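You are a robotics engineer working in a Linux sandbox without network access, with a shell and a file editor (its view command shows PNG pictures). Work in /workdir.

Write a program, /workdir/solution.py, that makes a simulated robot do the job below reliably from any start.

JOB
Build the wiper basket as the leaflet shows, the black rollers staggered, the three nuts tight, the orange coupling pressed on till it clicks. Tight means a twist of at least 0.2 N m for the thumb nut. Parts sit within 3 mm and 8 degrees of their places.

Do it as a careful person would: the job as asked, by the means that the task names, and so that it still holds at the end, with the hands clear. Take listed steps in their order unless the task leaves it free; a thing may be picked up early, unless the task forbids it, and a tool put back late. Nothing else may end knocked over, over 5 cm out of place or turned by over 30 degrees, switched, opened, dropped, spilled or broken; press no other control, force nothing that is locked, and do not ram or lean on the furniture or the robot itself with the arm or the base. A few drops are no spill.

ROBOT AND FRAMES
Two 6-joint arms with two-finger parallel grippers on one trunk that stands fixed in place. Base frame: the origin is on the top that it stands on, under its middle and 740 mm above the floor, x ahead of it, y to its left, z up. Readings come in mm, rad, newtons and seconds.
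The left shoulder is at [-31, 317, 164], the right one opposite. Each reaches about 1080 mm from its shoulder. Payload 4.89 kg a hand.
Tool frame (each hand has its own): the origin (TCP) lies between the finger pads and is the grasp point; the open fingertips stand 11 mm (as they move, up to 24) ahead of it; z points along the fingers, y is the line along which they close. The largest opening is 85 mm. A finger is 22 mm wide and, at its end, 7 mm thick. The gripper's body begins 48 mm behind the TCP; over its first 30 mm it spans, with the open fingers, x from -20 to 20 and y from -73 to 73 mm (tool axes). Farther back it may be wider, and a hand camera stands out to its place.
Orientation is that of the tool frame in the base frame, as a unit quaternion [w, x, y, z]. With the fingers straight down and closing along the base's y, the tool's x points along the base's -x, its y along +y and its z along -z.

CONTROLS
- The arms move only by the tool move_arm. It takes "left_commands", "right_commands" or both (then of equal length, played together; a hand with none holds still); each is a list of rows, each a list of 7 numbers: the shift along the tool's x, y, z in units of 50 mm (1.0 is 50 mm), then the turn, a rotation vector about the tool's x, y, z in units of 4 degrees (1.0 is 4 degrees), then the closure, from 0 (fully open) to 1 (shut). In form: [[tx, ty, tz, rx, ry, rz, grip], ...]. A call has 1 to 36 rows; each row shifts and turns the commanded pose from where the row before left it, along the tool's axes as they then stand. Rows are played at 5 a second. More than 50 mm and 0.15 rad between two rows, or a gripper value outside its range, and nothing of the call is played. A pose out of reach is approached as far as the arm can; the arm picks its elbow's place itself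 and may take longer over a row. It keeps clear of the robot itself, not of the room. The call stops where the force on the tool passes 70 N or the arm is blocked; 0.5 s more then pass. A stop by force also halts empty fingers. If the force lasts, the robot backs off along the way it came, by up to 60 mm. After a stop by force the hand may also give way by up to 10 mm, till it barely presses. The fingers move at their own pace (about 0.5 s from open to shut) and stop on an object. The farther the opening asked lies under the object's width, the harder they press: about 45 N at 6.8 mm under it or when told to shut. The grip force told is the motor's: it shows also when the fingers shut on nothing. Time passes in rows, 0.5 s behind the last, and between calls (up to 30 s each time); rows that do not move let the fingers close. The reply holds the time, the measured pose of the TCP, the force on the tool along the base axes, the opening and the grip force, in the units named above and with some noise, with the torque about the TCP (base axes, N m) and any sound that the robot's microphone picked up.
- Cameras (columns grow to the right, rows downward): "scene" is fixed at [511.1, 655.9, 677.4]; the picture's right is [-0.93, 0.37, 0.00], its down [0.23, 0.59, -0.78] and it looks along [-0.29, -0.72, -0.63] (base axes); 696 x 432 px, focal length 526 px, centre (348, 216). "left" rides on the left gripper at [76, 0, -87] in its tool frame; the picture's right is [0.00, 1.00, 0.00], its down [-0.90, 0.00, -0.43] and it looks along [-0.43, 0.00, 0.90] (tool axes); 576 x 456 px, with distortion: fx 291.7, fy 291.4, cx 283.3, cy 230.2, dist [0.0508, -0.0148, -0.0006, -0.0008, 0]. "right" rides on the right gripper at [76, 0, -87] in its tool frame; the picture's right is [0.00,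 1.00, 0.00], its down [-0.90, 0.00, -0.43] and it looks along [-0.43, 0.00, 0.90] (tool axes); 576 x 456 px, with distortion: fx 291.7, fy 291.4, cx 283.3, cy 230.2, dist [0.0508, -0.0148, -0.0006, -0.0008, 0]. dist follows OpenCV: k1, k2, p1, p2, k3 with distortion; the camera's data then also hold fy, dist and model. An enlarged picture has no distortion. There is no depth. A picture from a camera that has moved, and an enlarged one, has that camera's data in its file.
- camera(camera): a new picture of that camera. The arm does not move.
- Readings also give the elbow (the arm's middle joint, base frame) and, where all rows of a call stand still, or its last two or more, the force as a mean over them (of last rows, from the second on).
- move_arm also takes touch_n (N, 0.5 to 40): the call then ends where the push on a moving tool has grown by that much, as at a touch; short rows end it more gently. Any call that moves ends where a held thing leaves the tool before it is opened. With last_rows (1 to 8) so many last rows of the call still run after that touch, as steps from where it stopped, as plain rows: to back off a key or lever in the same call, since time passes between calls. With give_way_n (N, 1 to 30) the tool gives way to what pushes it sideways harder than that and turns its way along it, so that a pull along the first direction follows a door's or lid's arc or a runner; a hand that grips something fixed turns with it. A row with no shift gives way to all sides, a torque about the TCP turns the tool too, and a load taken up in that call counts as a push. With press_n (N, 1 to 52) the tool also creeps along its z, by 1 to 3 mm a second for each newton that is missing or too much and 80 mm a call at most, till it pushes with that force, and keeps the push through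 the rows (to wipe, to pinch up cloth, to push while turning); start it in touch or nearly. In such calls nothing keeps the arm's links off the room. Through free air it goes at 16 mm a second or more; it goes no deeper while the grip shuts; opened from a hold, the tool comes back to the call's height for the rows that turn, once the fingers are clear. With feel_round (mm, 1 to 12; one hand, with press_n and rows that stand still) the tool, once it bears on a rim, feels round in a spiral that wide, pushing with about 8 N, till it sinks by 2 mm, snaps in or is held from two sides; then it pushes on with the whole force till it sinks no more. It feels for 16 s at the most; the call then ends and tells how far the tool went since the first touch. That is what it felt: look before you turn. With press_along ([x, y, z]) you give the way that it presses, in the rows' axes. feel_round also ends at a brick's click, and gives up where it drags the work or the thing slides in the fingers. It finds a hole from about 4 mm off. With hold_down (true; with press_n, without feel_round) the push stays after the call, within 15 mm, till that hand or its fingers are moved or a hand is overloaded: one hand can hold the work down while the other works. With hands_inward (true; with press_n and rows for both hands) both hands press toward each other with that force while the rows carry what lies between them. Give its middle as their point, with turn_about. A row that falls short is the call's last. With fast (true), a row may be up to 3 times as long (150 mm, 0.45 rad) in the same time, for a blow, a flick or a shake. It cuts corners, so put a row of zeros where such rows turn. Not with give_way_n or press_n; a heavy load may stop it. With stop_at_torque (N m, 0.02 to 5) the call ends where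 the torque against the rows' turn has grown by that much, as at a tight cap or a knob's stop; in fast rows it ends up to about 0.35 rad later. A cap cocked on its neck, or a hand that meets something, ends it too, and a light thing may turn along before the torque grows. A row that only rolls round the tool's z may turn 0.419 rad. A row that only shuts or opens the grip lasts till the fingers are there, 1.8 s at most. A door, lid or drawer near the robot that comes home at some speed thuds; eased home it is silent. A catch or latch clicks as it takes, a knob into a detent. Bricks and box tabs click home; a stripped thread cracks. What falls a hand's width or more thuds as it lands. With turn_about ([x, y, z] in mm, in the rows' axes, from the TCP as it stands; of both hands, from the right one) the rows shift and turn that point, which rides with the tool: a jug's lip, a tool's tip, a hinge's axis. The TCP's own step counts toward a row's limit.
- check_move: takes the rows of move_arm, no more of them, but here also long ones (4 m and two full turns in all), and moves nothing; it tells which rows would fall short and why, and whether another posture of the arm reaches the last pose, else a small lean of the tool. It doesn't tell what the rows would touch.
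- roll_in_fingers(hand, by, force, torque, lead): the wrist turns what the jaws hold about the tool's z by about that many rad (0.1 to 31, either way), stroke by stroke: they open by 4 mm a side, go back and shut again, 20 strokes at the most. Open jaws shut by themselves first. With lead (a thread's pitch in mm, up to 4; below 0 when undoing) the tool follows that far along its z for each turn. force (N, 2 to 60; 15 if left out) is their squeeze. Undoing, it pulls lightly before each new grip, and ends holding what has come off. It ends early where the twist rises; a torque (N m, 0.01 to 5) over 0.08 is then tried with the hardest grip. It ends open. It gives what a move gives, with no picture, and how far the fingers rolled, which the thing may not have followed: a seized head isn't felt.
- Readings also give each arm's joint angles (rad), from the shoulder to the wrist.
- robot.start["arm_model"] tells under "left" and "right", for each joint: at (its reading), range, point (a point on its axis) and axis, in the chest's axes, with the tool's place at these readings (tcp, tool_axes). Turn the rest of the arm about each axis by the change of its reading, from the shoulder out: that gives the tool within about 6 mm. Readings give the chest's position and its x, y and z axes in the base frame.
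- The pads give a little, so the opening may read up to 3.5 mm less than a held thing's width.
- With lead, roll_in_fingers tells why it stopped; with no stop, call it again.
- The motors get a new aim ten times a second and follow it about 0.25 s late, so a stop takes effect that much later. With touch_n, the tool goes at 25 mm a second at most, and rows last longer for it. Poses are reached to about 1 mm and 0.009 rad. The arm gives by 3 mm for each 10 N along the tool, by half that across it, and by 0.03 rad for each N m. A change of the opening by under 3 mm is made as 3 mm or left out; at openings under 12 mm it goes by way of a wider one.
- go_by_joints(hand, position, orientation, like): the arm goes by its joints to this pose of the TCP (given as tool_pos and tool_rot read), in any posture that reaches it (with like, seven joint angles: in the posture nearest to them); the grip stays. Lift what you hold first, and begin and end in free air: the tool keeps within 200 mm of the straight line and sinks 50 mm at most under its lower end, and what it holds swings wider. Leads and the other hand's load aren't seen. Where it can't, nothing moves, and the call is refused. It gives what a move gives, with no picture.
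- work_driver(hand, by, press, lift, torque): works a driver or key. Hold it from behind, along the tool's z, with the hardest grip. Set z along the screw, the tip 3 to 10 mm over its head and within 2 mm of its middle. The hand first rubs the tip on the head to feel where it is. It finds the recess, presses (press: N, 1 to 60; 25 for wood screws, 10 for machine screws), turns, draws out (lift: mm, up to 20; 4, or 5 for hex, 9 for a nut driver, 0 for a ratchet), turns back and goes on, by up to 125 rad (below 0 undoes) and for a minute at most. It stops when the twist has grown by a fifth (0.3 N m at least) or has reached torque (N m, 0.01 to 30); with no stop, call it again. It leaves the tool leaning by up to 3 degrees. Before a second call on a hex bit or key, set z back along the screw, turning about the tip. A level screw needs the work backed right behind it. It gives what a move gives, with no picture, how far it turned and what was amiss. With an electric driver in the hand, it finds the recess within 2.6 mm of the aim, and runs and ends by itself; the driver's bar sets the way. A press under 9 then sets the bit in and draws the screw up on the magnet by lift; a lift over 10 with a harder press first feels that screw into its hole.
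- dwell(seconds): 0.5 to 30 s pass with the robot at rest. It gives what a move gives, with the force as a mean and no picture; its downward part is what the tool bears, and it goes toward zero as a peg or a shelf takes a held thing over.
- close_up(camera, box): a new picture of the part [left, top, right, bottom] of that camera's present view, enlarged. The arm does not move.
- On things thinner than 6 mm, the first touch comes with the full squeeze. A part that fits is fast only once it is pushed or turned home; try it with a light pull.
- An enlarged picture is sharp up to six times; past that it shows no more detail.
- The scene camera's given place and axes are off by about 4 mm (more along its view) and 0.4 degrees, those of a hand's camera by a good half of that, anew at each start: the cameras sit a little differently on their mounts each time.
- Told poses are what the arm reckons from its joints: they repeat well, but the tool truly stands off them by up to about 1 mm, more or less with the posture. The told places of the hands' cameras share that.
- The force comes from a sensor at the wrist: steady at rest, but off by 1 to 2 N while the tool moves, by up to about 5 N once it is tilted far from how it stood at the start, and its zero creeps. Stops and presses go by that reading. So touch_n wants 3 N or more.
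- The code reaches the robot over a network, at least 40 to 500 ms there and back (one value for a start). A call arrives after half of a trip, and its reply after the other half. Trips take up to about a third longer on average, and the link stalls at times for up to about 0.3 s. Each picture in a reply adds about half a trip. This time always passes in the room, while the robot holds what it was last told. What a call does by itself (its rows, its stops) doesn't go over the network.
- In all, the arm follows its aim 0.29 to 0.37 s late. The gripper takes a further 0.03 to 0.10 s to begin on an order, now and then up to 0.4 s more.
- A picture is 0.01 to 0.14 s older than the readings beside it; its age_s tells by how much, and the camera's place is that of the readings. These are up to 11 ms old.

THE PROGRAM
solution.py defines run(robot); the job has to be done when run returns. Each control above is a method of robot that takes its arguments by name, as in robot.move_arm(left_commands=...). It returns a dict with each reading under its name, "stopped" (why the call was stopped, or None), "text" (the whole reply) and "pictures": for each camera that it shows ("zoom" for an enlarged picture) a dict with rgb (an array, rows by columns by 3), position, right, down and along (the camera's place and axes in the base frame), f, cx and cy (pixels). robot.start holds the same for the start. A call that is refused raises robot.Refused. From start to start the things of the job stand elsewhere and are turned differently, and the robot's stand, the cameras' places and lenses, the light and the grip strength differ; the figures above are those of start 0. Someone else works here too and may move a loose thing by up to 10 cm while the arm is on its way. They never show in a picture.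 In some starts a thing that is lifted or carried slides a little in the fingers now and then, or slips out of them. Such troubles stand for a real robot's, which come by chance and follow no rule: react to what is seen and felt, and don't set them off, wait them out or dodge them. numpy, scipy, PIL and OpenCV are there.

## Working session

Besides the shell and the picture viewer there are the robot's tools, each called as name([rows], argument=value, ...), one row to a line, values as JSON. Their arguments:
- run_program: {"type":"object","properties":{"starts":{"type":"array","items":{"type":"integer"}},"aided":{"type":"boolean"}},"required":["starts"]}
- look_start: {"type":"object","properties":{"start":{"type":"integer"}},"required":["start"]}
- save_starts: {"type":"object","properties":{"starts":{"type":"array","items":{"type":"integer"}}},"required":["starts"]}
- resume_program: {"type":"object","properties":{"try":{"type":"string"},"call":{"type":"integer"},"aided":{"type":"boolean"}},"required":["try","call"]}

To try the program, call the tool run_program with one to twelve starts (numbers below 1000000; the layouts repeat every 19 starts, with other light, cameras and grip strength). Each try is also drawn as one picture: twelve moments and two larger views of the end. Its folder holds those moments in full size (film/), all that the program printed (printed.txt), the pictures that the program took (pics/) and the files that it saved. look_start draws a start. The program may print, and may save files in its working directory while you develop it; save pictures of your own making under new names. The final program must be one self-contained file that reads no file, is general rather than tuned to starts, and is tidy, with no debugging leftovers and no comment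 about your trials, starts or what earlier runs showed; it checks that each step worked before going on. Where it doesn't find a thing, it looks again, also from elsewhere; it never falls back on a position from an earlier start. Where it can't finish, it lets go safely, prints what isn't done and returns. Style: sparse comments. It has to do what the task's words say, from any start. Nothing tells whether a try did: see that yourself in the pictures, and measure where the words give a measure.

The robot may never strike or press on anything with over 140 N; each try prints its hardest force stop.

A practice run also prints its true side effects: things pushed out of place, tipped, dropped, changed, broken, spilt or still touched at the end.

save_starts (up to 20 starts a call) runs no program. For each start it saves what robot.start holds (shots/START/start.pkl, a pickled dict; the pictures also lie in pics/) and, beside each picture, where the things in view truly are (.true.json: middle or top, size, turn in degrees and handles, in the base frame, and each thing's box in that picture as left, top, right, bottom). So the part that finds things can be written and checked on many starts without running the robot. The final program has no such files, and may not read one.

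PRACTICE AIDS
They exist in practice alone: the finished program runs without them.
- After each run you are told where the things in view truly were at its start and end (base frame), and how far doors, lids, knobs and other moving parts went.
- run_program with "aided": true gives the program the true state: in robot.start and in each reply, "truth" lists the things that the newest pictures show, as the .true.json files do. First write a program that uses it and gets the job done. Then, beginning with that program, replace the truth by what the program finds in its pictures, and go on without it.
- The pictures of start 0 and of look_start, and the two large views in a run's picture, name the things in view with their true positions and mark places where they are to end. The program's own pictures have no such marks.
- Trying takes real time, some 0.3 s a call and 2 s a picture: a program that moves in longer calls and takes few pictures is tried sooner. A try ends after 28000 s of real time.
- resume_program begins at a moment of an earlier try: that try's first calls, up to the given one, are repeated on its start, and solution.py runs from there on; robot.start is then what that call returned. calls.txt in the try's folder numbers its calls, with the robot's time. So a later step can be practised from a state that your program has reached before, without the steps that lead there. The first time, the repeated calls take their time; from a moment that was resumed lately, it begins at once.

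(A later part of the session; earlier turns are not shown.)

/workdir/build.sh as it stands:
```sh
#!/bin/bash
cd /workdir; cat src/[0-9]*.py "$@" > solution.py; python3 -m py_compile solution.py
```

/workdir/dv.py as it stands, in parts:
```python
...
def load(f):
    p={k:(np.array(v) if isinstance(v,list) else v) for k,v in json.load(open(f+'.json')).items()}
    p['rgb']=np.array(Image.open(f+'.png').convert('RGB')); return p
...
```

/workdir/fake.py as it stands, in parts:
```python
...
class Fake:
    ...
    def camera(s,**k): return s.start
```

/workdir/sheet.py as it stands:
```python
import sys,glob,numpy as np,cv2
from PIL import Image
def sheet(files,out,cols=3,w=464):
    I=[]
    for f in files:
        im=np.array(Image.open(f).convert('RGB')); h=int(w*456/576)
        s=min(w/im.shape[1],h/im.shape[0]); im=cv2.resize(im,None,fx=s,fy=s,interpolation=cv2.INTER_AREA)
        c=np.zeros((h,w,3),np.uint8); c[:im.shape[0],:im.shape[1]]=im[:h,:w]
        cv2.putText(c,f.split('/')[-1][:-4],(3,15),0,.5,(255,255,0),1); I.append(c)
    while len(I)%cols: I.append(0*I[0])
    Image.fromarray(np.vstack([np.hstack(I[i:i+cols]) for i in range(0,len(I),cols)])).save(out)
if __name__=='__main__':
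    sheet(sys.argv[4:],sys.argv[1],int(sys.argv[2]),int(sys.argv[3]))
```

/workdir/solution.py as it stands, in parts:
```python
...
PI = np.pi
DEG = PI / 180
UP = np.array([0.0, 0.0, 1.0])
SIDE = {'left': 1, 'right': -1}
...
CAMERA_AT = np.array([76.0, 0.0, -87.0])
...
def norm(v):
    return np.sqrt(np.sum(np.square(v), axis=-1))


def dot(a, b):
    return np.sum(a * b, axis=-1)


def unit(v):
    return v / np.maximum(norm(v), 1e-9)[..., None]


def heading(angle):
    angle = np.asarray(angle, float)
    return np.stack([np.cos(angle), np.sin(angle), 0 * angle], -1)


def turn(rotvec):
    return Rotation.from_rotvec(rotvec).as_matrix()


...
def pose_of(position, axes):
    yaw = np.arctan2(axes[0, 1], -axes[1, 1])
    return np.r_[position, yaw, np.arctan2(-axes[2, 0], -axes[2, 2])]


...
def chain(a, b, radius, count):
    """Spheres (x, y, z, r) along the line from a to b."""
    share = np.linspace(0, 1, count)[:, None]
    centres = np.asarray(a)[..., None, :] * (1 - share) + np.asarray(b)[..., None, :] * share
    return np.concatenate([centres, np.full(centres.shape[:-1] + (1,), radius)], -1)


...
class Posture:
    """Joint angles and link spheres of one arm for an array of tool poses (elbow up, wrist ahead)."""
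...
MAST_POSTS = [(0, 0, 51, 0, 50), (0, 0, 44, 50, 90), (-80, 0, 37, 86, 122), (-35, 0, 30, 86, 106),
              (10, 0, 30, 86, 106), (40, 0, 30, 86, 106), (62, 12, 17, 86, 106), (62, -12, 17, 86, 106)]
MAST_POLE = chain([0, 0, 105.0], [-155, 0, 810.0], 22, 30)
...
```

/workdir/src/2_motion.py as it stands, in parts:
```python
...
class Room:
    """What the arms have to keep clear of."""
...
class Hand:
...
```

run_program(starts=[0,1,3,5,11,13,14,16], aided=true)

```text
start 0: the program ran to its end; ended at 51 s after 17 calls; force stops 0; side effects: none; picture: runs/007_start0/film.png
truly, at the start (base frame, mm): wiper frame middle [124.0, -42.0, 73.0], turned 66.0 degrees; short roller middle [247.0, -352.0, 13.0], turned 102.0 degrees; long roller middle [66.0, -291.0, 23.0], turned 90.0 degrees; long roller middle [0.0, -158.0, 23.0], turned 65.0 degrees; long roller middle [78.0, -181.0, 23.0], turned 58.0 degrees; short roller middle [146.0, -293.0, 13.0], turned 119.0 degrees; long roller middle [289.0, -188.0, 23.0], turned 75.0 degrees; long roller middle [192.0, -273.0, 23.0], turned 101.0 degrees; long roller middle [278.0, -56.0, 23.0], turned 101.0 degrees; short roller middle [149.0, -161.0, 13.0], turned 125.0 degrees; top plate middle [5.0, 124.0, 20.0], turned 102.0 degrees; thumb nut middle [243.0, 123.0, 8.0], turned 105.0 degrees; thumb nut middle [297.0, 81.0, 8.0], turned 75.0 degrees; thumb nut middle [283.0, 272.0, 8.0], turned 92.0 degrees; drive coupling middle [177.0, 255.0, 16.0], turned 76.0 degrees
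truly, at the end (base frame, mm): wiper frame middle [124.0, -42.0, 73.0], turned 66.0 degrees; short roller middle [247.0, -352.0, 13.0], turned 102.0 degrees; long roller middle [66.0, -291.0, 23.0], turned 90.0 degrees; long roller middle [0.0, -158.0, 23.0], turned 65.0 degrees; long roller middle [78.0, -181.0, 23.0], turned 58.0 degrees; short roller middle [146.0, -293.0, 13.0], turned 119.0 degrees; long roller middle [289.0, -188.0, 23.0], turned 75.0 degrees; long roller middle [192.0, -273.0, 23.0], turned 101.0 degrees; long roller middle [278.0, -56.0, 23.0], turned 101.0 degrees; short roller middle [149.0, -161.0, 13.0], turned 125.0 degrees; top plate middle [5.0, 124.0, 20.0], turned 102.0 degrees; thumb nut middle [243.0, 123.0, 8.0], turned 105.0 degrees; thumb nut middle [297.0, 81.0, 8.0], turned 75.0 degrees; thumb nut middle [283.0, 272.0, 8.0], turned 92.0 degrees; drive coupling middle [177.0, 255.0, 16.0], turned 76.0 degrees

start 1: the program ran to its end; ended at 46 s after 17 calls; force stops 0; side effects: none; picture: runs/007_start1/film.png
truly, at the start (base frame, mm): wiper frame middle [148.0, 20.0, 73.0], turned -88.0 degrees; short roller middle [150.0, 293.0, 13.0], turned -88.0 degrees; long roller middle [257.0, 234.0, 23.0], turned -97.0 degrees; long roller middle [304.0, 104.0, 23.0], turned -74.0 degrees; long roller middle [246.0, 44.0, 23.0], turned -82.0 degrees; short roller middle [-18.0, 160.0, 13.0], turned -92.0 degrees; long roller middle [14.0, 229.0, 23.0], turned -117.0 degrees; long roller middle [165.0, 218.0, 23.0], turned -86.0 degrees; long roller middle [40.0, 96.0, 23.0], turned -110.0 degrees; short roller middle [125.0, 132.0, 13.0], turned -92.0 degrees; top plate middle [249.0, -147.0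, 20.0], turned -75.0 degrees; thumb nut middle [24.0, -89.0, 8.0], turned -109.0 degrees; thumb nut middle [4.0, -159.0, 8.0], turned -70.0 degrees; thumb nut middle [-16.0, -210.0, 8.0], turned -116.0 degrees; drive coupling middle [125.0, -160.0, 16.0], turned -117.0 degrees; leaflet middle [473.0, -106.0, 133.0], turned -92.0 degrees
truly, at the end (base frame, mm): wiper frame middle [148.0, 20.0, 73.0], turned -88.0 degrees; short roller middle [150.0, 293.0, 13.0], turned -88.0 degrees; long roller middle [257.0, 234.0, 23.0], turned -97.0 degrees; long roller middle [304.0, 104.0, 23.0], turned -74.0 degrees; long roller middle [246.0, 44.0, 23.0], turned -82.0 degrees; short roller middle [-18.0, 160.0, 13.0], turned -92.0 degrees; long roller middle [14.0, 229.0, 23.0], turned -117.0 degrees; long roller middle [165.0, 218.0, 23.0], turned -86.0 degrees; long roller middle [40.0, 96.0, 23.0], turned -110.0 degrees; short roller middle [125.0, 132.0, 13.0], turned -92.0 degrees; top plate middle [249.0, -147.0, 20.0], turned -75.0 degrees; thumb nut middle [24.0, -89.0, 8.0], turned -109.0 degrees; thumb nut middle [4.0, -159.0, 8.0], turned -70.0 degrees; thumb nut middle [-16.0, -210.0, 8.0], turned -116.0 degrees; drive coupling middle [125.0, -160.0, 16.0], turned -117.0 degrees; leaflet middle [473.0, -106.0, 133.0], turned -92.0 degrees

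start 3: the program ran to its end; ended at 51 s after 17 calls; force stops 0; side effects: none; picture: runs/007_start3/film.png
truly, at the start (base frame, mm): wiper frame middle [132.0, 94.0, 73.0], turned 119.0 degrees; short roller middle [155.0, -198.0, 13.0], turned 113.0 degrees; long roller middle [60.0, -159.0, 23.0], turned 119.0 degrees; long roller middle [106.0, -54.0, 23.0], turned 109.0 degrees; short roller middle [221.0, -167.0, 13.0], turned 73.0 degrees; long roller middle [106.0, -234.0, 23.0], turned 100.0 degrees; long roller middle [132.0, -114.0, 23.0], turned 87.0 degrees; long roller middle [273.0, 59.0, 23.0], turned 61.0 degrees; top plate middle [82.0, 257.0, 20.0], turned 76.0 degrees; thumb nut middle [274.0, 150.0, 8.0], turned 99.0 degrees; thumb nut middle [249.0, 240.0, 8.0], turned 59.0 degrees; thumb nut middle [303.0, 286.0, 8.0], turned 124.0 degrees; drive coupling middle [-26.0, 313.0, 16.0], turned 90.0 degrees
truly, at the end (base frame, mm): wiper frame middle [132.0, 94.0, 73.0], turned 119.0 degrees; short roller middle [155.0, -198.0, 13.0], turned 113.0 degrees; long roller middle [-19.0, -221.0, 23.0], turned 77.0 degrees; long roller middle [60.0, -159.0, 23.0], turned 119.0 degrees; long roller middle [106.0, -54.0, 23.0], turned 109.0 degrees; short roller middle [221.0, -167.0, 13.0], turned 73.0 degrees; long roller middle [106.0, -234.0, 23.0], turned 100.0 degrees; long roller middle [132.0, -114.0, 23.0], turned 87.0 degrees; long roller middle [273.0, 59.0, 23.0], turned 61.0 degrees; short roller middle [263.0, -56.0, 13.0], turned 100.0 degrees; top plate middle [82.0, 257.0, 20.0], turned 76.0 degrees; thumb nut middle [274.0, 150.0, 8.0], turned 99.0 degrees; thumb nut middle [249.0, 240.0, 8.0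], turned 59.0 degrees; thumb nut middle [303.0, 286.0, 8.0], turned 124.0 degrees; drive coupling middle [-26.0, 313.0, 16.0], turned 90.0 degrees

start 5: the program ran to its end; ended at 50 s after 17 calls; force stops 0; side effects: none; picture: runs/007_start5/film.png
truly, at the start (base frame, mm): wiper frame middle [198.0, 41.0, 73.0], turned -91.0 degrees; short roller middle [2.0, 288.0, 13.0], turned -127.0 degrees; long roller middle [270.0, 261.0, 23.0], turned -64.0 degrees; long roller middle [181.0, 289.0, 23.0], turned -108.0 degrees; long roller middle [214.0, 158.0, 23.0], turned -117.0 degrees; short roller middle [93.0, 219.0, 13.0], turned -62.0 degrees; long roller middle [248.0, 326.0, 23.0], turned -115.0 degrees; long roller middle [14.0, 115.0, 23.0], turned -56.0 degrees; long roller middle [186.0, 223.0, 23.0], turned -111.0 degrees; short roller middle [73.0, 125.0, 13.0], turned -104.0 degrees; top plate middle [238.0, -103.0, 20.0], turned -115.0 degrees; thumb nut middle [13.0, -80.0, 8.0], turned -86.0 degrees; thumb nut middle [74.0, -169.0, 8.0], turned -81.0 degrees; leaflet middle [481.0, 37.0, 133.0], turned -80.0 degrees
truly, at the end (base frame, mm): wiper frame middle [198.0, 41.0, 73.0], turned -91.0 degrees; short roller middle [2.0, 288.0, 13.0], turned -127.0 degrees; long roller middle [270.0, 261.0, 23.0], turned -64.0 degrees; long roller middle [181.0, 289.0, 23.0], turned -108.0 degrees; long roller middle [214.0, 158.0, 23.0], turned -117.0 degrees; short roller middle [93.0, 219.0, 13.0], turned -62.0 degrees; long roller middle [248.0, 326.0, 23.0], turned -115.0 degrees; long roller middle [14.0, 115.0, 23.0], turned -56.0 degrees; long roller middle [186.0, 223.0, 23.0], turned -111.0 degrees;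 short roller middle [73.0, 125.0, 13.0], turned -104.0 degrees; top plate middle [238.0, -103.0, 20.0], turned -115.0 degrees; thumb nut middle [13.0, -80.0, 8.0], turned -86.0 degrees; thumb nut middle [174.0, -209.0, 8.0], turned -74.0 degrees; thumb nut middle [74.0, -169.0, 8.0], turned -81.0 degrees; drive coupling middle [239.0, -271.0, 16.0], turned -55.0 degrees

start 11: the program ran to its end; ended at 53 s after 17 calls; force stops 0; side effects: none; picture: runs/007_start11/film.png
truly, at the start (base frame, mm): wiper frame middle [112.0, 10.0, 73.0], turned 91.0 degrees; short roller middle [163.0, -340.0, 13.0], turned 58.0 degrees; long roller middle [-30.0, -287.0, 23.0], turned 74.0 degrees; long roller middle [86.0, -113.0, 23.0], turned 114.0 degrees; long roller middle [1.0, -171.0, 23.0], turned 109.0 degrees; short roller middle [256.0, -214.0, 13.0], turned 88.0 degrees; long roller middle [94.0, -228.0, 23.0], turned 87.0 degrees; long roller middle [292.0, -128.0, 23.0], turned 78.0 degrees; long roller middle [91.0, -166.0, 23.0], turned 54.0 degrees; short roller middle [207.0, -41.0, 13.0], turned 118.0 degrees; top plate middle [59.0, 141.0, 20.0], turned 75.0 degrees; thumb nut middle [155.0, 124.0, 8.0], turned 72.0 degrees; thumb nut middle [248.0, 190.0, 8.0], turned 94.0 degrees; thumb nut middle [203.0, 303.0, 8.0], turned 106.0 degrees; drive coupling middle [50.0, 288.0, 16.0], turned 100.0 degrees
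truly, at the end (base frame, mm): wiper frame middle [112.0, 10.0, 73.0], turned 91.0 degrees; short roller middle [163.0, -340.0, 13.0], turned 58.0 degrees; long roller middle [-30.0, -287.0, 23.0], turned 74.0 degrees; long roller middle [86.0, -113.0, 23.0], turned 114.0 degrees; long roller middle [1.0, -171.0, 23.0], turned 109.0 degrees; short roller middle [256.0, -214.0, 13.0], turned 88.0 degrees; long roller middle [94.0, -228.0, 23.0], turned 87.0 degrees; long roller middle [292.0, -128.0, 23.0], turned 78.0 degrees; long roller middle [91.0, -166.0, 23.0], turned 54.0 degrees; short roller middle [207.0, -41.0, 13.0], turned 118.0 degrees; top plate middle [59.0, 141.0, 20.0], turned 75.0 degrees; thumb nut middle [155.0, 124.0, 8.0], turned 72.0 degrees; thumb nut middle [248.0, 190.0, 8.0], turned 94.0 degrees; thumb nut middle [203.0, 303.0, 8.0], turned 106.0 degrees; drive coupling middle [50.0, 288.0, 16.0], turned 100.0 degrees

start 13: the program ran to its end; ended at 50 s after 17 calls; force stops 0; side effects: none; picture: runs/007_start13/film.png
truly, at the start (base frame, mm): wiper frame middle [127.0, -25.0, 73.0], turned 77.0 degrees; short roller middle [292.0, -314.0, 13.0], turned 94.0 degrees; long roller middle [-17.0, -236.0, 23.0], turned 99.0 degrees; long roller middle [94.0, -221.0, 23.0], turned 58.0 degrees; long roller middle [-12.0, -85.0, 23.0], turned 116.0 degrees; short roller middle [294.0, -254.0, 13.0], turned 86.0 degrees; long roller middle [170.0, -327.0, 23.0], turned 55.0 degrees; long roller middle [70.0, -126.0, 23.0], turned 90.0 degrees; long roller middle [160.0, -188.0, 23.0], turned 111.0 degrees; short roller middle [283.0, -115.0, 13.0], turned 83.0 degrees; top plate middle [63.0, 163.0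, 20.0], turned 72.0 degrees; thumb nut middle [230.0, 87.0, 8.0], turned 57.0 degrees; thumb nut middle [163.0, 201.0, 8.0], turned 83.0 degrees; thumb nut middle [262.0, 229.0, 8.0], turned 70.0 degrees; drive coupling middle [190.0, 297.0, 16.0], turned 64.0 degrees
truly, at the end (base frame, mm): wiper frame middle [127.0, -25.0, 73.0], turned 77.0 degrees; short roller middle [292.0, -314.0, 13.0], turned 94.0 degrees; long roller middle [-17.0, -236.0, 23.0], turned 99.0 degrees; long roller middle [94.0, -221.0, 23.0], turned 58.0 degrees; long roller middle [-12.0, -85.0, 23.0], turned 116.0 degrees; short roller middle [294.0, -254.0, 13.0], turned 86.0 degrees; long roller middle [170.0, -327.0, 23.0], turned 55.0 degrees; long roller middle [70.0, -126.0, 23.0], turned 90.0 degrees; long roller middle [160.0, -188.0, 23.0], turned 111.0 degrees; short roller middle [283.0, -115.0, 13.0], turned 83.0 degrees; top plate middle [63.0, 163.0, 20.0], turned 72.0 degrees; thumb nut middle [230.0, 87.0, 8.0], turned 57.0 degrees; thumb nut middle [163.0, 201.0, 8.0], turned 83.0 degrees; thumb nut middle [262.0, 229.0, 8.0], turned 70.0 degrees; drive coupling middle [190.0, 297.0, 16.0], turned 64.0 degrees

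start 14: the program ran to its end; ended at 51 s after 17 calls; force stops 0; side effects: none; picture: runs/007_start14/film.png
truly, at the start (base frame, mm): wiper frame middle [222.0, 41.0, 73.0], turned -116.0 degrees; short roller middle [-25.0, 206.0, 13.0], turned -75.0 degrees; long roller middle [273.0, 297.0, 23.0], turned -58.0 degrees; long roller middle [192.0, 262.0, 23.0], turned -61.0 degrees; long roller middle [86.0, 49.0, 23.0], turned -119.0 degrees; short roller middle [109.0, 197.0, 13.0], turned -63.0 degrees; long roller middle [188.0, 315.0, 23.0], turned -99.0 degrees; long roller middle [116.0, 248.0, 23.0], turned -110.0 degrees; long roller middle [186.0, 140.0, 23.0], turned -77.0 degrees; top plate middle [260.0, -105.0, 20.0], turned -99.0 degrees; thumb nut middle [134.0, -61.0, 8.0], turned -99.0 degrees; thumb nut middle [80.0, -118.0, 8.0], turned -113.0 degrees; thumb nut middle [54.0, -168.0, 8.0], turned -98.0 degrees; drive coupling middle [297.0, -210.0, 16.0], turned -100.0 degrees; leaflet middle [476.0, 96.0, 133.0], turned -94.0 degrees
truly, at the end (base frame, mm): wiper frame middle [222.0, 41.0, 73.0], turned -116.0 degrees; short roller middle [-25.0, 206.0, 13.0], turned -75.0 degrees; long roller middle [273.0, 297.0, 23.0], turned -58.0 degrees; long roller middle [192.0, 262.0, 23.0], turned -61.0 degrees; long roller middle [86.0, 49.0, 23.0], turned -119.0 degrees; short roller middle [109.0, 197.0, 13.0], turned -63.0 degrees; long roller middle [188.0, 315.0, 23.0], turned -99.0 degrees; long roller middle [116.0, 248.0, 23.0], turned -110.0 degrees; long roller middle [186.0, 140.0, 23.0], turned -77.0 degrees; short roller middle [22.0, 107.0, 13.0], turned -113.0 degrees; top plate middle [260.0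, -105.0, 20.0], turned -99.0 degrees; thumb nut middle [134.0, -61.0, 8.0], turned -99.0 degrees; thumb nut middle [80.0, -118.0, 8.0], turned -113.0 degrees; thumb nut middle [54.0, -168.0, 8.0], turned -98.0 degrees; drive coupling middle [297.0, -210.0, 16.0], turned -100.0 degrees

start 16: the program ran to its end; ended at 53 s after 17 calls; force stops 0; side effects: none; picture: runs/007_start16/film.png
truly, at the start (base frame, mm): wiper frame middle [142.0, -9.0, 73.0], turned -126.0 degrees; short roller middle [57.0, 242.0, 13.0], turned -125.0 degrees; long roller middle [344.0, 171.0, 23.0], turned -71.0 degrees; long roller middle [292.0, 177.0, 23.0], turned -92.0 degrees; long roller middle [306.0, 107.0, 23.0], turned -97.0 degrees; short roller middle [110.0, 150.0, 13.0], turned -115.0 degrees; long roller middle [123.0, 234.0, 23.0], turned -60.0 degrees; long roller middle [9.0, 96.0, 23.0], turned -115.0 degrees; long roller middle [207.0, 107.0, 23.0], turned -91.0 degrees; short roller middle [162.0, 148.0, 13.0], turned -79.0 degrees; top plate middle [311.0, -166.0, 20.0], turned -86.0 degrees; thumb nut middle [79.0, -124.0, 8.0], turned -57.0 degrees; thumb nut middle [131.0, -189.0, 8.0], turned -127.0 degrees; thumb nut middle [192.0, -195.0, 8.0], turned -79.0 degrees; drive coupling middle [245.0, -341.0, 16.0], turned -120.0 degrees; leaflet middle [506.0, 36.0, 133.0], turned -87.0 degrees
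truly, at the end (base frame, mm): wiper frame middle [142.0, -9.0, 73.0], turned -126.0 degrees; short roller middle [57.0, 242.0, 13.0], turned -125.0 degrees; long roller middle [344.0, 171.0, 23.0], turned -71.0 degrees; long roller middle [292.0, 177.0, 23.0], turned -92.0 degrees; long roller middle [306.0, 107.0, 23.0], turned -97.0 degrees; short roller middle [110.0, 150.0, 13.0], turned -115.0 degrees; long roller middle [123.0, 234.0, 23.0], turned -60.0 degrees; long roller middle [9.0, 96.0, 23.0], turned -115.0 degrees; long roller middle [207.0, 107.0, 23.0], turned -91.0 degrees; short roller middle [162.0, 148.0, 13.0], turned -79.0 degrees; top plate middle [311.0, -166.0, 20.0], turned -86.0 degrees; thumb nut middle [79.0, -124.0, 8.0], turned -57.0 degrees; thumb nut middle [131.0, -189.0, 8.0], turned -127.0 degrees; thumb nut middle [192.0, -195.0, 8.0], turned -79.0 degrees; drive coupling middle [245.0, -341.0, 16.0], turned -120.0 degrees
```

```bash
cd /workdir
python3 sheet.py view/a.png 3 464 $(ls runs/007_start3/pics/*.png | grep -v "000_\|scene") $(ls runs/007_start5/pics/*.png | grep -v "000_\|scene"|head -3)
```

```text
(no output)
```

View /workdir/view/a.png

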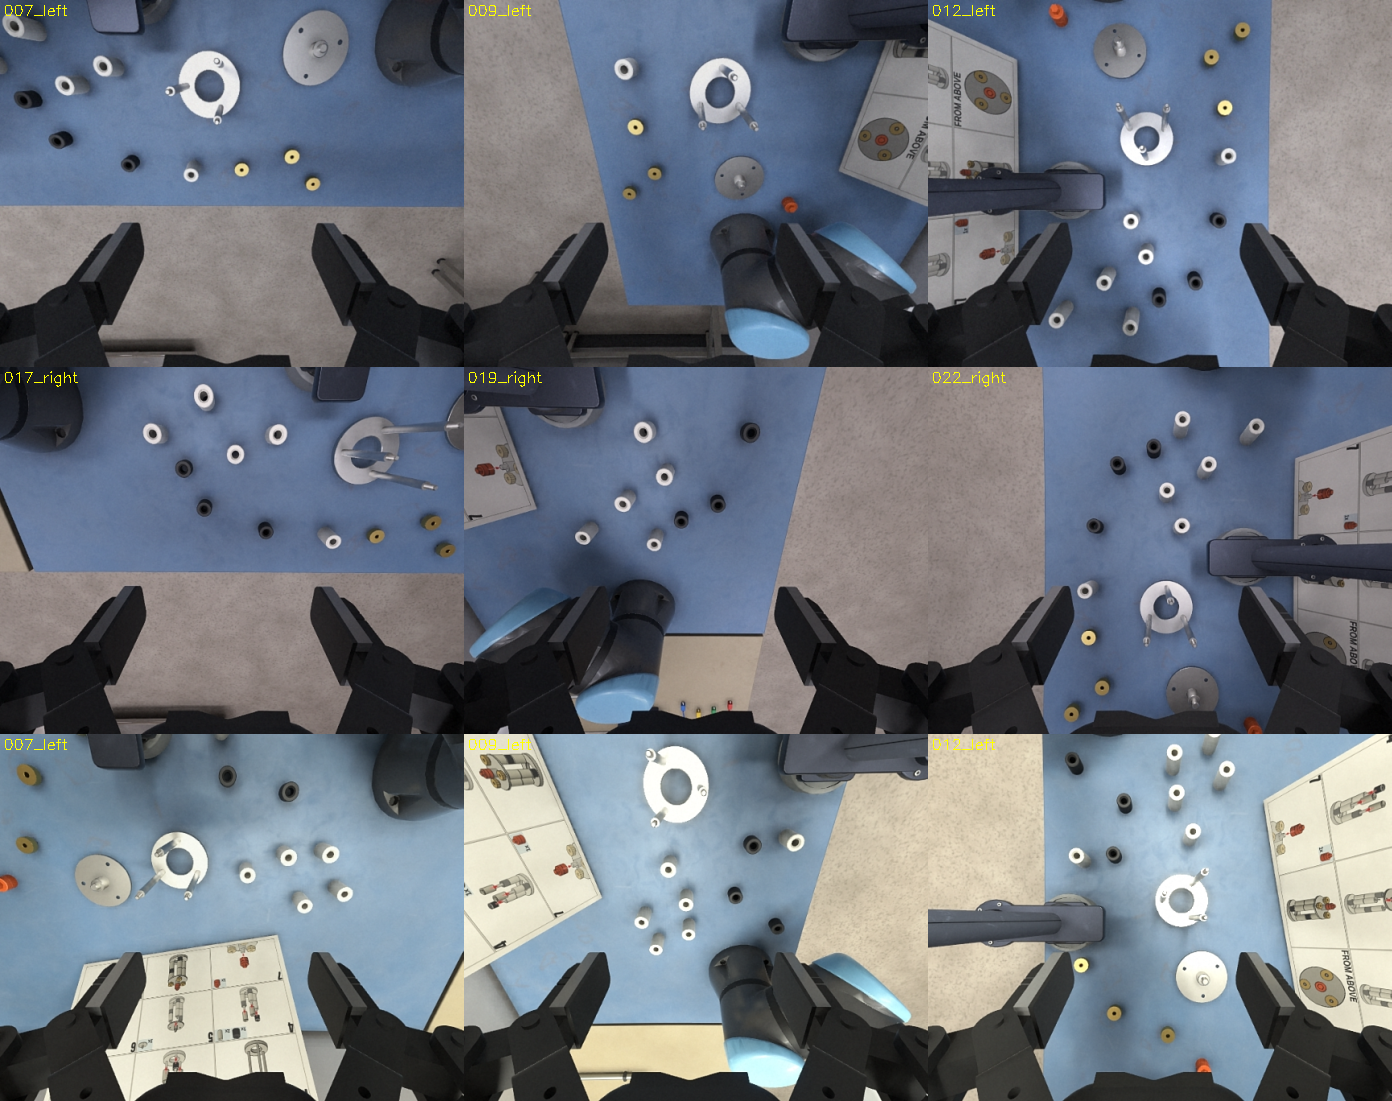

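```bash
cd /workdir; cat > src/3_parts.py <<'E'


# ---------------------------------------------------------------- the parts

ROD_CIRCLE = 36.5
RING_TOP = 14.0
SHOULDER = 130.0
STUD_TOP = 146.0


def roller_outline(length):
    return [(5.5, 2.5), (8, 0), (11.8, 0), (12.8, 1), (12.8, length - 1), (11.8, length), (8, length),
            (5.5, length - 2.5)]


# Outlines (radius, height) of the turned parts, anticlockwise round the material.
OUTLINE = {
    'long roller': roller_outline(45),
    'short roller': roller_outline(25),
    'nut': [(3.1, 0), (6.5, 0), (6.5, 5), (13.1, 5), (13.1, 16), (3.5, 16), (3.1, 15.6)],
    'coupling': [(0, 0), (12.5, 0), (12.5, 23), (11.5, 24), (6.5, 24), (6.5, 31), (0, 31)],
    'plate': [(0, 0), (49, 0), (49, 4), (11, 4), (11, 27), (10, 28), (6, 28), (6, 38.5), (4.5, 40), (0, 40)],
    'frame': [(22, 0), (49, 0), (49, 13), (48, RING_TOP), (23, RING_TOP), (22, 13)],
    'rod': [(0, RING_TOP), (5, RING_TOP), (5, SHOULDER), (3, SHOULDER), (3, 144.3), (2, STUD_TOP), (0, STUD_TOP)],
}
HEIGHT = {kind: max(z for _, z in outline) for kind, outline in OUTLINE.items()}
RADIUS = {kind: max(r for r, _ in outline) for kind, outline in OUTLINE.items()}
COLOUR = {'long roller': 'pale', 'short roller': 'dark', 'nut': 'brass', 'coupling': 'orange', 'plate': 'pale',
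          'frame': 'pale'}
KIT = {'frame': 1, 'plate': 1, 'long roller': 6, 'short roller': 3, 'nut': 3, 'coupling': 1}
TRIAD = np.arange(3) * 2 * PI / 3


class Thing:
    """A part and its pose: origin is the middle of its underside, the z of axes runs up through it."""

    def __init__(self, kind, origin, axes=None):
        self.kind = kind
        self.origin = np.array(origin, float)
        self.axes = np.eye(3) if axes is None else axes

    def at(self, height):
        return self.origin + height * self.axes[:, 2]

    def middle(self):
        return self.at(HEIGHT[self.kind] / 2)

    def upright(self):
        return self.axes[2, 2] > 0.9

    def moved(self, position, axes):
        """The same thing, taken out of the frame (position, axes)."""
        return Thing(self.kind, position + axes @ self.origin, axes @ self.axes)

    def within(self, position, axes):
        """The same thing, told in the frame (position, axes)."""
        return self.moved(-axes.T @ position, axes.T)

    def posts(self):
        x, y, z = self.origin
        if self.kind == 'frame':
            return [(x, y, 49, 0, STUD_TOP)]
        if self.kind == 'plate' and self.upright():
            return [(x, y, 49, z, z + 4), (x, y, 11, z, z + 28), (x, y, 6, z, z + 40)]
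        if self.upright():
            return [(x, y, RADIUS[self.kind], z, z + HEIGHT[self.kind])]
        return [(x, y, r + 2, z - r, z + r) for x, y, z, r in self.spheres()]

    def spheres(self):
        r, h = RADIUS[self.kind], HEIGHT[self.kind]
        if self.kind != 'plate':
            return chain(self.at(min(r - 3, h / 2)), self.at(max(h - r + 3, h / 2)), r + 0.5, 3)
        rim = heading(np.arange(20) * PI / 10)
        local = np.concatenate([44 * rim, 24 * rim[::2]]) + 2 * UP
        return np.c_[self.origin + local @ self.axes.T, np.full(len(local), 6.0)]

    def solids(self):
        return [(self.kind, np.zeros(3))]
E
cat > src/4_vision.py <<'E'


# ---------------------------------------------------------------- pictures

def ramp(value, low, high):
    return np.clip((value - low) / (high - low), 0, 1)


def sample(image, pixels):
    """Bilinear values of an image at an array of pixels; zero outside it."""
    flat = np.clip(pixels, -9, 9999).reshape(-1, 2).astype(np.float32)
    width = 4096 if len(flat) > 4096 else max(len(flat), 1)
    padded = np.zeros((-(-max(len(flat), 1) // width) * width, 2), np.float32)
    padded[:len(flat)] = flat
    values = cv2.remap(image, padded.reshape(-1, width, 2), None, cv2.INTER_LINEAR)
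    return values.reshape((-1,) + image.shape[2:])[:len(flat)].reshape(pixels.shape[:-1] + image.shape[2:])


class View:
    """A picture with its camera. mount corrects the camera's told place: a shift and a turn in its own axes."""

    def __init__(self, picture, mount=(0, 0, 0, 0, 0, 0), blockers=None):
        self.rgb = np.asarray(picture['rgb'], np.float32)
        self.told = (np.array(picture['position'], float),
                     Rotation.from_matrix(np.array([picture[k] for k in ('right', 'down', 'along')]).T).as_matrix())
        self.focal = np.array([picture['f'], picture.get('fy', picture['f'])])
        self.centre = np.array([picture['cx'], picture['cy']])
        self.dist = picture.get('dist')
        self.blockers = blockers
        self.cache = {}
        self.remount(mount)

    def remount(self, mount):
        position, axes = self.told
        self.position, self.axes = position + axes @ mount[:3], axes @ turn(mount[3:])

    def depth(self, points):
        return (points - self.position) @ self.axes[:, 2]

    def project(self, points):
        local = (points - self.position) @ self.axes
        flat = np.clip(local[..., :2] / np.maximum(local[..., 2:], 1), -1.6, 1.6)
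        if self.dist is not None:
            k1, k2, p1, p2, k3 = self.dist
            x, y = flat[..., 0], flat[..., 1]
            q = x * x + y * y
            gain = 1 + q * (k1 + q * (k2 + q * k3))
            flat = np.stack([x * gain + 2 * p1 * x * y + p2 * (q + 2 * x * x),
                             y * gain + 2 * p2 * x * y + p1 * (q + 2 * y * y)], -1)
        return flat * self.focal + self.centre

    def clear(self):
        """One where the robot does not stand in the way."""
        if 'clear' not in self.cache:
            mask = np.ones(self.rgb.shape[:2], np.float32)
            for *centre, radius in self.blockers if self.blockers is not None else []:
                sight = centre - self.position
                if self.depth(np.array(centre)) > radius + 3:
                    a = unit(np.cross(sight, [0.3, 0.5, 0.8]))
                    rim = heading(np.arange(16) * PI / 8) @ [a, np.cross(unit(sight), a), a]
                    outline = self.project(centre + (radius + 2) * rim)
                    cv2.fillConvexPoly(mask, cv2.convexHull(outline.astype(np.int32)), 0)
            self.cache['clear'] = mask
        return self.cache['clear']

    def colours(self):
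        """How well each pixel fits the bench and the parts' colours, judged against the bench's blue."""
        if 'colours' not in self.cache:
            red, green, blue = np.moveaxis(np.log(cv2.GaussianBlur(self.rgb, (0, 0), 0.7) + 6), -1, 0)
            cool, light = blue - red, (red + green + blue) / 3
            bluish = (cool > 0.17) & (self.clear() > 0) & (light > 3.6)
            if bluish.mean() < 0.02:
                bluish = cool >= np.quantile(cool, 0.9)
            tint = np.median(cool[bluish])
            hue = ramp(cool, 0.42 * tint, 0.7 * tint)
            weight = np.float32((hue > 0.9) & (light > np.median(light[bluish]) - 0.7))
            shade = light - ((cv2.blur(weight * light, (61, 61)) + 0.01 * np.median(light[bluish]))
                             / (cv2.blur(weight, (61, 61)) + 0.01))
            orange = ramp(red - green, 0.3, 0.5)
            brass = ramp(green - blue + np.median((blue - green)[bluish]), 0.42, 0.6) * (1 - orange)
            dark = ramp(-shade, 0.35, 0.65)
            other = np.maximum(1 - hue, ramp(shade, 0.35, 0.55))
            pale = other * (1 - orange) * (1 - brass) * (1 - dark)
            self.cache['colours'] = {
                'bench': (1 - other) * (1 - ramp(-shade, 0.6, 0.9)), 'orange': orange, 'pale': pale,
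                'brass': np.maximum(brass, 0.7 * pale * ramp(red, 5.4, 5.5)),
                'dark': np.maximum(dark, 0.7 * other * ramp(-shade, 0, 0.3)) * (1 - orange) * (1 - brass)}
        return self.cache['colours']

    def shows(self, colour, points):
        """For each row of points, the mean fit of a colour and the share of them that is in view."""
        pixels = self.project(points)
        seen = sample(self.clear(), pixels) * (self.depth(points) > 1)
        fit = sample(np.float32(self.colours()[colour]), pixels)
        return (fit * seen).sum(-1) / np.maximum(seen.sum(-1), 1e-3), seen.mean(-1)


# ---------------------------------------------------------------- finding things

def grid(x0, x1, y0, y1, step, z=0.0):
    x, y = np.meshgrid(np.arange(x0, x1, step), np.arange(y0, y1, step), indexing='ij')
    return np.stack([x, y, np.full(x.shape, z)], -1)


def bench_map(views, points):
    """The share of the views that show bare bench at these points, and how many views see them."""
    fits, seen = np.moveaxis([view.shows('bench', points[..., None, :]) for view in views], 1, 0)
    return (fits * seen).sum(0) / np.maximum(seen.sum(0), 1e-3), seen.sum(0)


def find_leaflet(views):
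    """The middle of the leaflet's lower edge, the direction into it and the x of the wall behind it."""
    xs = np.arange(-400.0, 700, 5)
    points = grid(-400, 700, -600, 600, 5.0)
    fit, seen = bench_map(views, points)
    bare = np.float32(fit * (seen > 0.5))
    ahead = bare[(xs > 440) & (xs < 600)].sum() > bare[(xs > -260) & (xs < -100)].sum()
    known = np.float32(np.minimum(seen, 1) * (2 * fit - 1))
    along, ends = np.linspace(-200, 200, 41), np.array([-235, -228, -221, 221, 228, 235.0])
    outer = np.r_[np.c_[np.full(41, -7.0), along], np.c_[np.full(6, 8.0), ends]]
    inner = np.r_[np.c_[np.full(41, 7.0), along], np.c_[np.full(41, 30.0), 0.9 * along]]
    feet = (grid(270, 480, -260, 260, 4.0) if ahead else grid(-190, 0, -260, 260, 4.0)).reshape(-1, 3)[:, :2]
    best = (-np.inf, None)
    for angle in np.arange(-22, 23, 2) * DEG + (0 if ahead else PI):
        spin = turn(angle * UP)[:2, :2]
        score = sum(sign * sample(known, ((feet[:, None] + marks @ spin.T - [-400, -600]) / 5)[..., ::-1]).mean(-1)
                    for sign, marks in ((1, outer), (-1, inner)))
        if score.max() > best[0]:
            best = (score.max(), np.r_[feet[score.argmax()], angle])
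    if best[0] < 0.7:
        return None
    front = xs[(bare > 0.6).sum(1) >= 20].max()
    return np.r_[best[1], 625 if ahead else np.clip(front - 690, -400, -280)]


def silhouette_score(views, kind, middles, axes, length):
    """How well the views show a cylinder of this kind's colour, with bench round it, at each of the places."""
    radius, total, weight = RADIUS[kind], 0, 0.25
    for view in views:
        sight = unit(middles - view.position)
        first = unit(np.cross(sight, [0.6, 0.8, 0.0]))
        ways = np.einsum('kj,jnc->nkc', heading(np.arange(16) * PI / 8)[:, :2], [first, np.cross(sight, first)])
        axis = axes[:, None]
        lengthwise = dot(ways, axis)[..., None]
        rim = (middles[:, None] + np.clip(20 * lengthwise, -1, 1) * axis * length / 2
               + radius * unit(ways - lengthwise * axis))
        margin = 7 if radius > 20 else 3.2
        inside, seen = view.shows(COLOUR[kind], rim - margin * ways)
        around, seen_around = view.shows('bench', rim + (margin + 1) * ways)
        score = inside * ramp(around, 0.15, 0.95)
        if radius > 20:
            hole, _ = view.shows('bench', middles[:, None] + 12 * ways)
            score = score * (ramp(hole, 0.1, 0.5) if kind == 'frame' else 1 - ramp(hole, 0.2, 0.6))
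        trust = ramp(seen, 0.5, 0.9) * ramp(seen_around, 0.3, 0.7) * ramp(-sight[:, 2], 0.2, 0.8)
        trust = trust * np.minimum(1.5 * view.focal[0] / norm(middles - view.position), 1)
        total, weight = total + trust * score, weight + trust
    return total / weight


# Where the bulk of a standing part lies: the height of its middle, and its length.
BULK = {'long roller': (22.5, 45), 'short roller': (12.5, 25), 'nut': (10.5, 11), 'coupling': (12, 24),
        'plate': (3, 2), 'frame': (12, 4)}


def find_things(views, wanted, taken, area=(-90, 450, -440, 440)):
    """Standing parts in the views, the likeliest first: at most wanted[kind] of a kind, none on a taken place."""
    hits = []
    for kind in (kind for kind, count in wanted.items() if count > 0):
        height, length = BULK[kind]
        cells = grid(*area, 2.0, height)
        size = int(RADIUS[kind] * 0.8) | 1
        hint = np.max([cv2.blur(np.float32(view.shows(COLOUR[kind], cells[..., None, :])[0]), (size, size))
                       for view in views], 0)
        cells = cells[hint > 0.4]
        if RADIUS[kind] < 20 and len(cells) > 4000 or RADIUS[kind] > 20:
            cells = cells[bench_map(views, cells)[0] < 0.5 if kind != 'frame' else np.ones(len(cells), bool)]
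        score = silhouette_score(views, kind, cells, np.broadcast_to(UP, cells.shape), length)
        while len(cells) and score.max() > 0.3:
            distance = norm(cells - cells[score.argmax()])
            near = (distance < 8) & (score > 0.85 * score.max())
            hits.append((score.max(), Thing(kind, cells[near].mean(0) * [1, 1, 0])))
            cells, score = cells[distance > RADIUS[kind]], score[distance > RADIUS[kind]]
    found = []
    for score, thing in sorted(hits, key=lambda hit: -hit[0]):
        apart = all(norm((thing.origin - other.middle())[:2]) > RADIUS[thing.kind] + RADIUS[other.kind] - 4
                    for other in found + taken)
        if apart and sum(other.kind == thing.kind for other in found) < wanted[thing.kind]:
            thing.score = score
            found.append(thing)
    return found
E
cat > tsurvey.py <<'E'
import sys,glob,json,pickle,time,os
exec(open('solution.py').read())
import dv
NAMES={'wiper frame':'frame','top plate':'plate','thumb nut':'nut','drive coupling':'coupling','long roller':'long roller','short roller':'short roller'}
def truth(s):
    T={}
    for f in glob.glob(f'shots/{s}/pics/*.true.json'):
        for t in json.load(open(f))['things']: T[(t['name'],tuple(t['centre']))]=t
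    return list(T.values())
def mastspheres():
    return np.concatenate([MAST_POLE]+[chain([x,y,z0+min(r,(z1-z0)/2)*.5],[x,y,z1-min(r,(z1-z0)/2)*.8],r,2) for x,y,r,z0,z1 in MAST_POSTS])
def views(run):
    V=[]
    for f in sorted(glob.glob(run+'/pics/*.png')):
        if '000_' in f or 'zoom' in f: continue
        p=dv.load(f[:-4]); poses={'left':[300,440,330,PI,0],'right':[300,-440,330,PI,0]}
        h=f.split('_')[-1][:-4]
        if h!='scene':
            z=.903*p['along']-.43*p['down']; R=np.array([np.cross(p['right'],z),p['right'],z]).T
            poses[h]=pose_of(p['position']-R@CAMERA_AT,R)
        V.append(View(p,blockers=np.concatenate([Posture(SIDE[k],poses[k]).spheres(85)[0] for k in SIDE]+[mastspheres()])))
    return V
if __name__=='__main__':
  for run in sorted(glob.glob('runs/007_start*')):
    s=int(run.split('start')[1]); V=views(run); V=[V[i] for i in (0,2,3,5,6)]; t=time.time()
    lf=find_leaflet(V); t1=time.time(); F=find_things(V,{k:v+2 for k,v in KIT.items()},[]); T=truth(s%19)
    L=[t for t in T if t['name']=='leaflet']
    print(s,'leaflet',None if lf is None else (lf[:2]+96*heading(lf[2])[:2]).round(),None if lf is None else (round(lf[2]/DEG-90),lf[3]),[(l['centre'],l['yaw']) for l in L],round(t1-t,1),round(time.time()-t1,1))
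    out=[]
    for f in F:
        d=min([norm(f.origin[:2]-t['centre'][:2]) for t in T if NAMES.get(t['name'])==f.kind]+[99])
        out.append(f'{f.kind[:2]}{f.score:.2f}/'+(f'{d:.0f}' if d<9 else f'?{f.origin[:2].round()}'))
    print('  ',len(F),' '.join(out))
E
./build.sh; python3 tsurvey.py
```

```text
0 leaflet [-193. -117.] (98, np.float64(-335.0)) [] 0.6 2.6
   15 fr0.90/2 pl0.89/1 lo0.83/2 lo0.82/2 lo0.81/2 lo0.80/2 lo0.76/1 lo0.72/1 sh0.69/1 sh0.68/3 sh0.65/2 co0.61/1 lo0.43/?[293.  81.] lo0.40/?[239. 121.] nu0.37/2
1 leaflet [470. -99.] (-92, np.float64(625.0)) [([473.0, -106.0, 133.0], -92.0)] 0.7 2.2
   17 pl0.92/3 lo0.78/3 lo0.78/1 lo0.77/1 fr0.76/1 lo0.76/1 sh0.73/2 lo0.72/2 lo0.70/1 sh0.67/3 co0.67/5 sh0.66/2 nu0.46/4 lo0.41/?[ 32. -82.] nu0.38/5 sh0.32/?[ 27. 339.] lo0.30/?[391.  98.]
11 leaflet [-210.   16.] (90, np.float64(-335.0)) [] 0.7 2.7
   17 pl0.84/3 co0.83/1 lo0.77/1 fr0.76/2 lo0.76/3 lo0.73/2 lo0.71/1 lo0.70/2 sh0.68/2 lo0.67/2 sh0.63/2 sh0.62/1 sh0.57/?[-85. 394.] lo0.55/?[155. 122.] sh0.50/?[-68. 372.] nu0.48/1 nu0.38/1
13 leaflet [-170. -103.] (94, np.float64(-330.0)) [] 0.6 2.9
   16 pl0.92/1 fr0.91/1 lo0.78/3 lo0.71/5 lo0.71/3 co0.68/5 lo0.66/1 lo0.66/2 lo0.65/2 sh0.63/1 sh0.60/2 sh0.59/1 nu0.49/4 lo0.47/?[224.  84.] nu0.46/4 lo0.32/?[-87. 106.]
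14 leaflet [478.  93.] (-94, np.float64(625.0)) [([476.0, 96.0, 133.0], -94.0)] 0.7 2.4
   16 pl0.93/2 fr0.77/4 sh0.68/?[ 24. 103.] lo0.66/4 lo0.65/4 sh0.64/6 lo0.63/5 sh0.60/6 co0.58/2 lo0.58/1 lo0.57/3 nu0.55/2 lo0.52/?[  82. -114.] lo0.51/5 nu0.49/1 lo0.32/?[375. -98.]
16 leaflet [506.  35.] (-88, np.float64(625.0)) [([506.0, 36.0, 133.0], -87.0)] 0.7 2.0
   16 fr0.91/0 pl0.91/1 lo0.79/3 lo0.77/3 lo0.75/3 co0.75/2 lo0.73/3 lo0.66/3 sh0.64/3 lo0.62/2 sh0.62/2 sh0.58/2 lo0.51/?[  82. -120.] nu0.48/1 nu0.44/1 lo0.35/?[ 430. -169.]
3 leaflet [-202.   28.] (90, np.float64(-330.0)) [] 0.7 2.6
   15 fr0.93/4 pl0.92/3 lo0.91/4 lo0.86/1 lo0.83/?[ -19. -220.] lo0.80/1 lo0.78/3 lo0.76/1 sh0.71/?[264. -55.] sh0.68/1 sh0.65/1 co0.64/1 nu0.59/1 nu0.56/1 nu0.50/2
5 leaflet [481.  37.] (-80, np.float64(625.0)) [([481.0, 37.0, 133.0], -80.0)] 0.6 2.2
   17 pl0.93/4 co0.75/?[ 237. -267.] lo0.72/4 lo0.71/1 lo0.69/3 lo0.69/1 sh0.64/3 lo0.63/0 lo0.63/2 sh0.63/3 sh0.60/0 pl0.58/?[199.  44.] lo0.51/?[ 18. -75.] nu0.48/?[ 172. -208.] nu0.47/3 sh0.42/?[ 26. 338.] lo0.36/?[361. 218.]
```

```bash
cd /workdir; cat > t.py <<'E'
from tsurvey import *
from PIL import Image
rows=[]
for s,i in ((0,2),(0,3),(5,3),(14,5),(1,5),(13,0)):
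    v=views(f'runs/007_start{s}')[i]; c=v.colours()
    m=c['bench'][...,None]*[0,0,160]+c['pale'][...,None]*[255,255,255]+c['brass'][...,None]*[255,255,0]+c['orange'][...,None]*[255,0,0]+c['dark'][...,None]*[0,140,0]
    m=np.clip(m,0,255)*(0.4+.6*v.clear()[...,None])
    rows.append(np.hstack([v.rgb[:300,110:460],m[:300,110:460]]).astype(np.uint8))
    for t in truth(s):
        if t['name']=='thumb nut':
            P=np.r_[t['centre'][:2],16]+8*heading(np.arange(8)); print(s,i,np.median(sample(v.rgb,v.project(P)),0).round(),end='; ')
    print('bench',np.median(v.rgb[c['bench']>.9],0))
Image.fromarray(np.vstack([np.hstack(rows[i:i+2]) for i in (0,2,4)])).save('view/a.png')
E
python3 t.py
```

```text
0 2 [247. 236. 165.]; 0 2 [251. 246. 202.]; 0 2 [168. 140.  82.]; bench [ 97. 117. 139.]
0 3 [207. 206. 163.]; 0 3 [233. 233. 205.]; 0 3 [122. 125. 117.]; bench [108. 127. 149.]
5 3 [255. 252. 163.]; 5 3 [159. 137.  84.]; bench [139. 164. 185.]
14 5 [233. 223. 145.]; 14 5 [234. 228. 152.]; 14 5 [230. 213. 133.]; bench [ 89. 110. 129.]
1 5 [233. 246. 196.]; 1 5 [231. 236. 170.]; 1 5 [190. 178. 125.]; bench [ 99. 128. 159.]
13 0 [152. 143.  95.]; 13 0 [204. 178. 117.]; 13 0 [246. 243. 178.]; bench [109. 130. 163.]
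```

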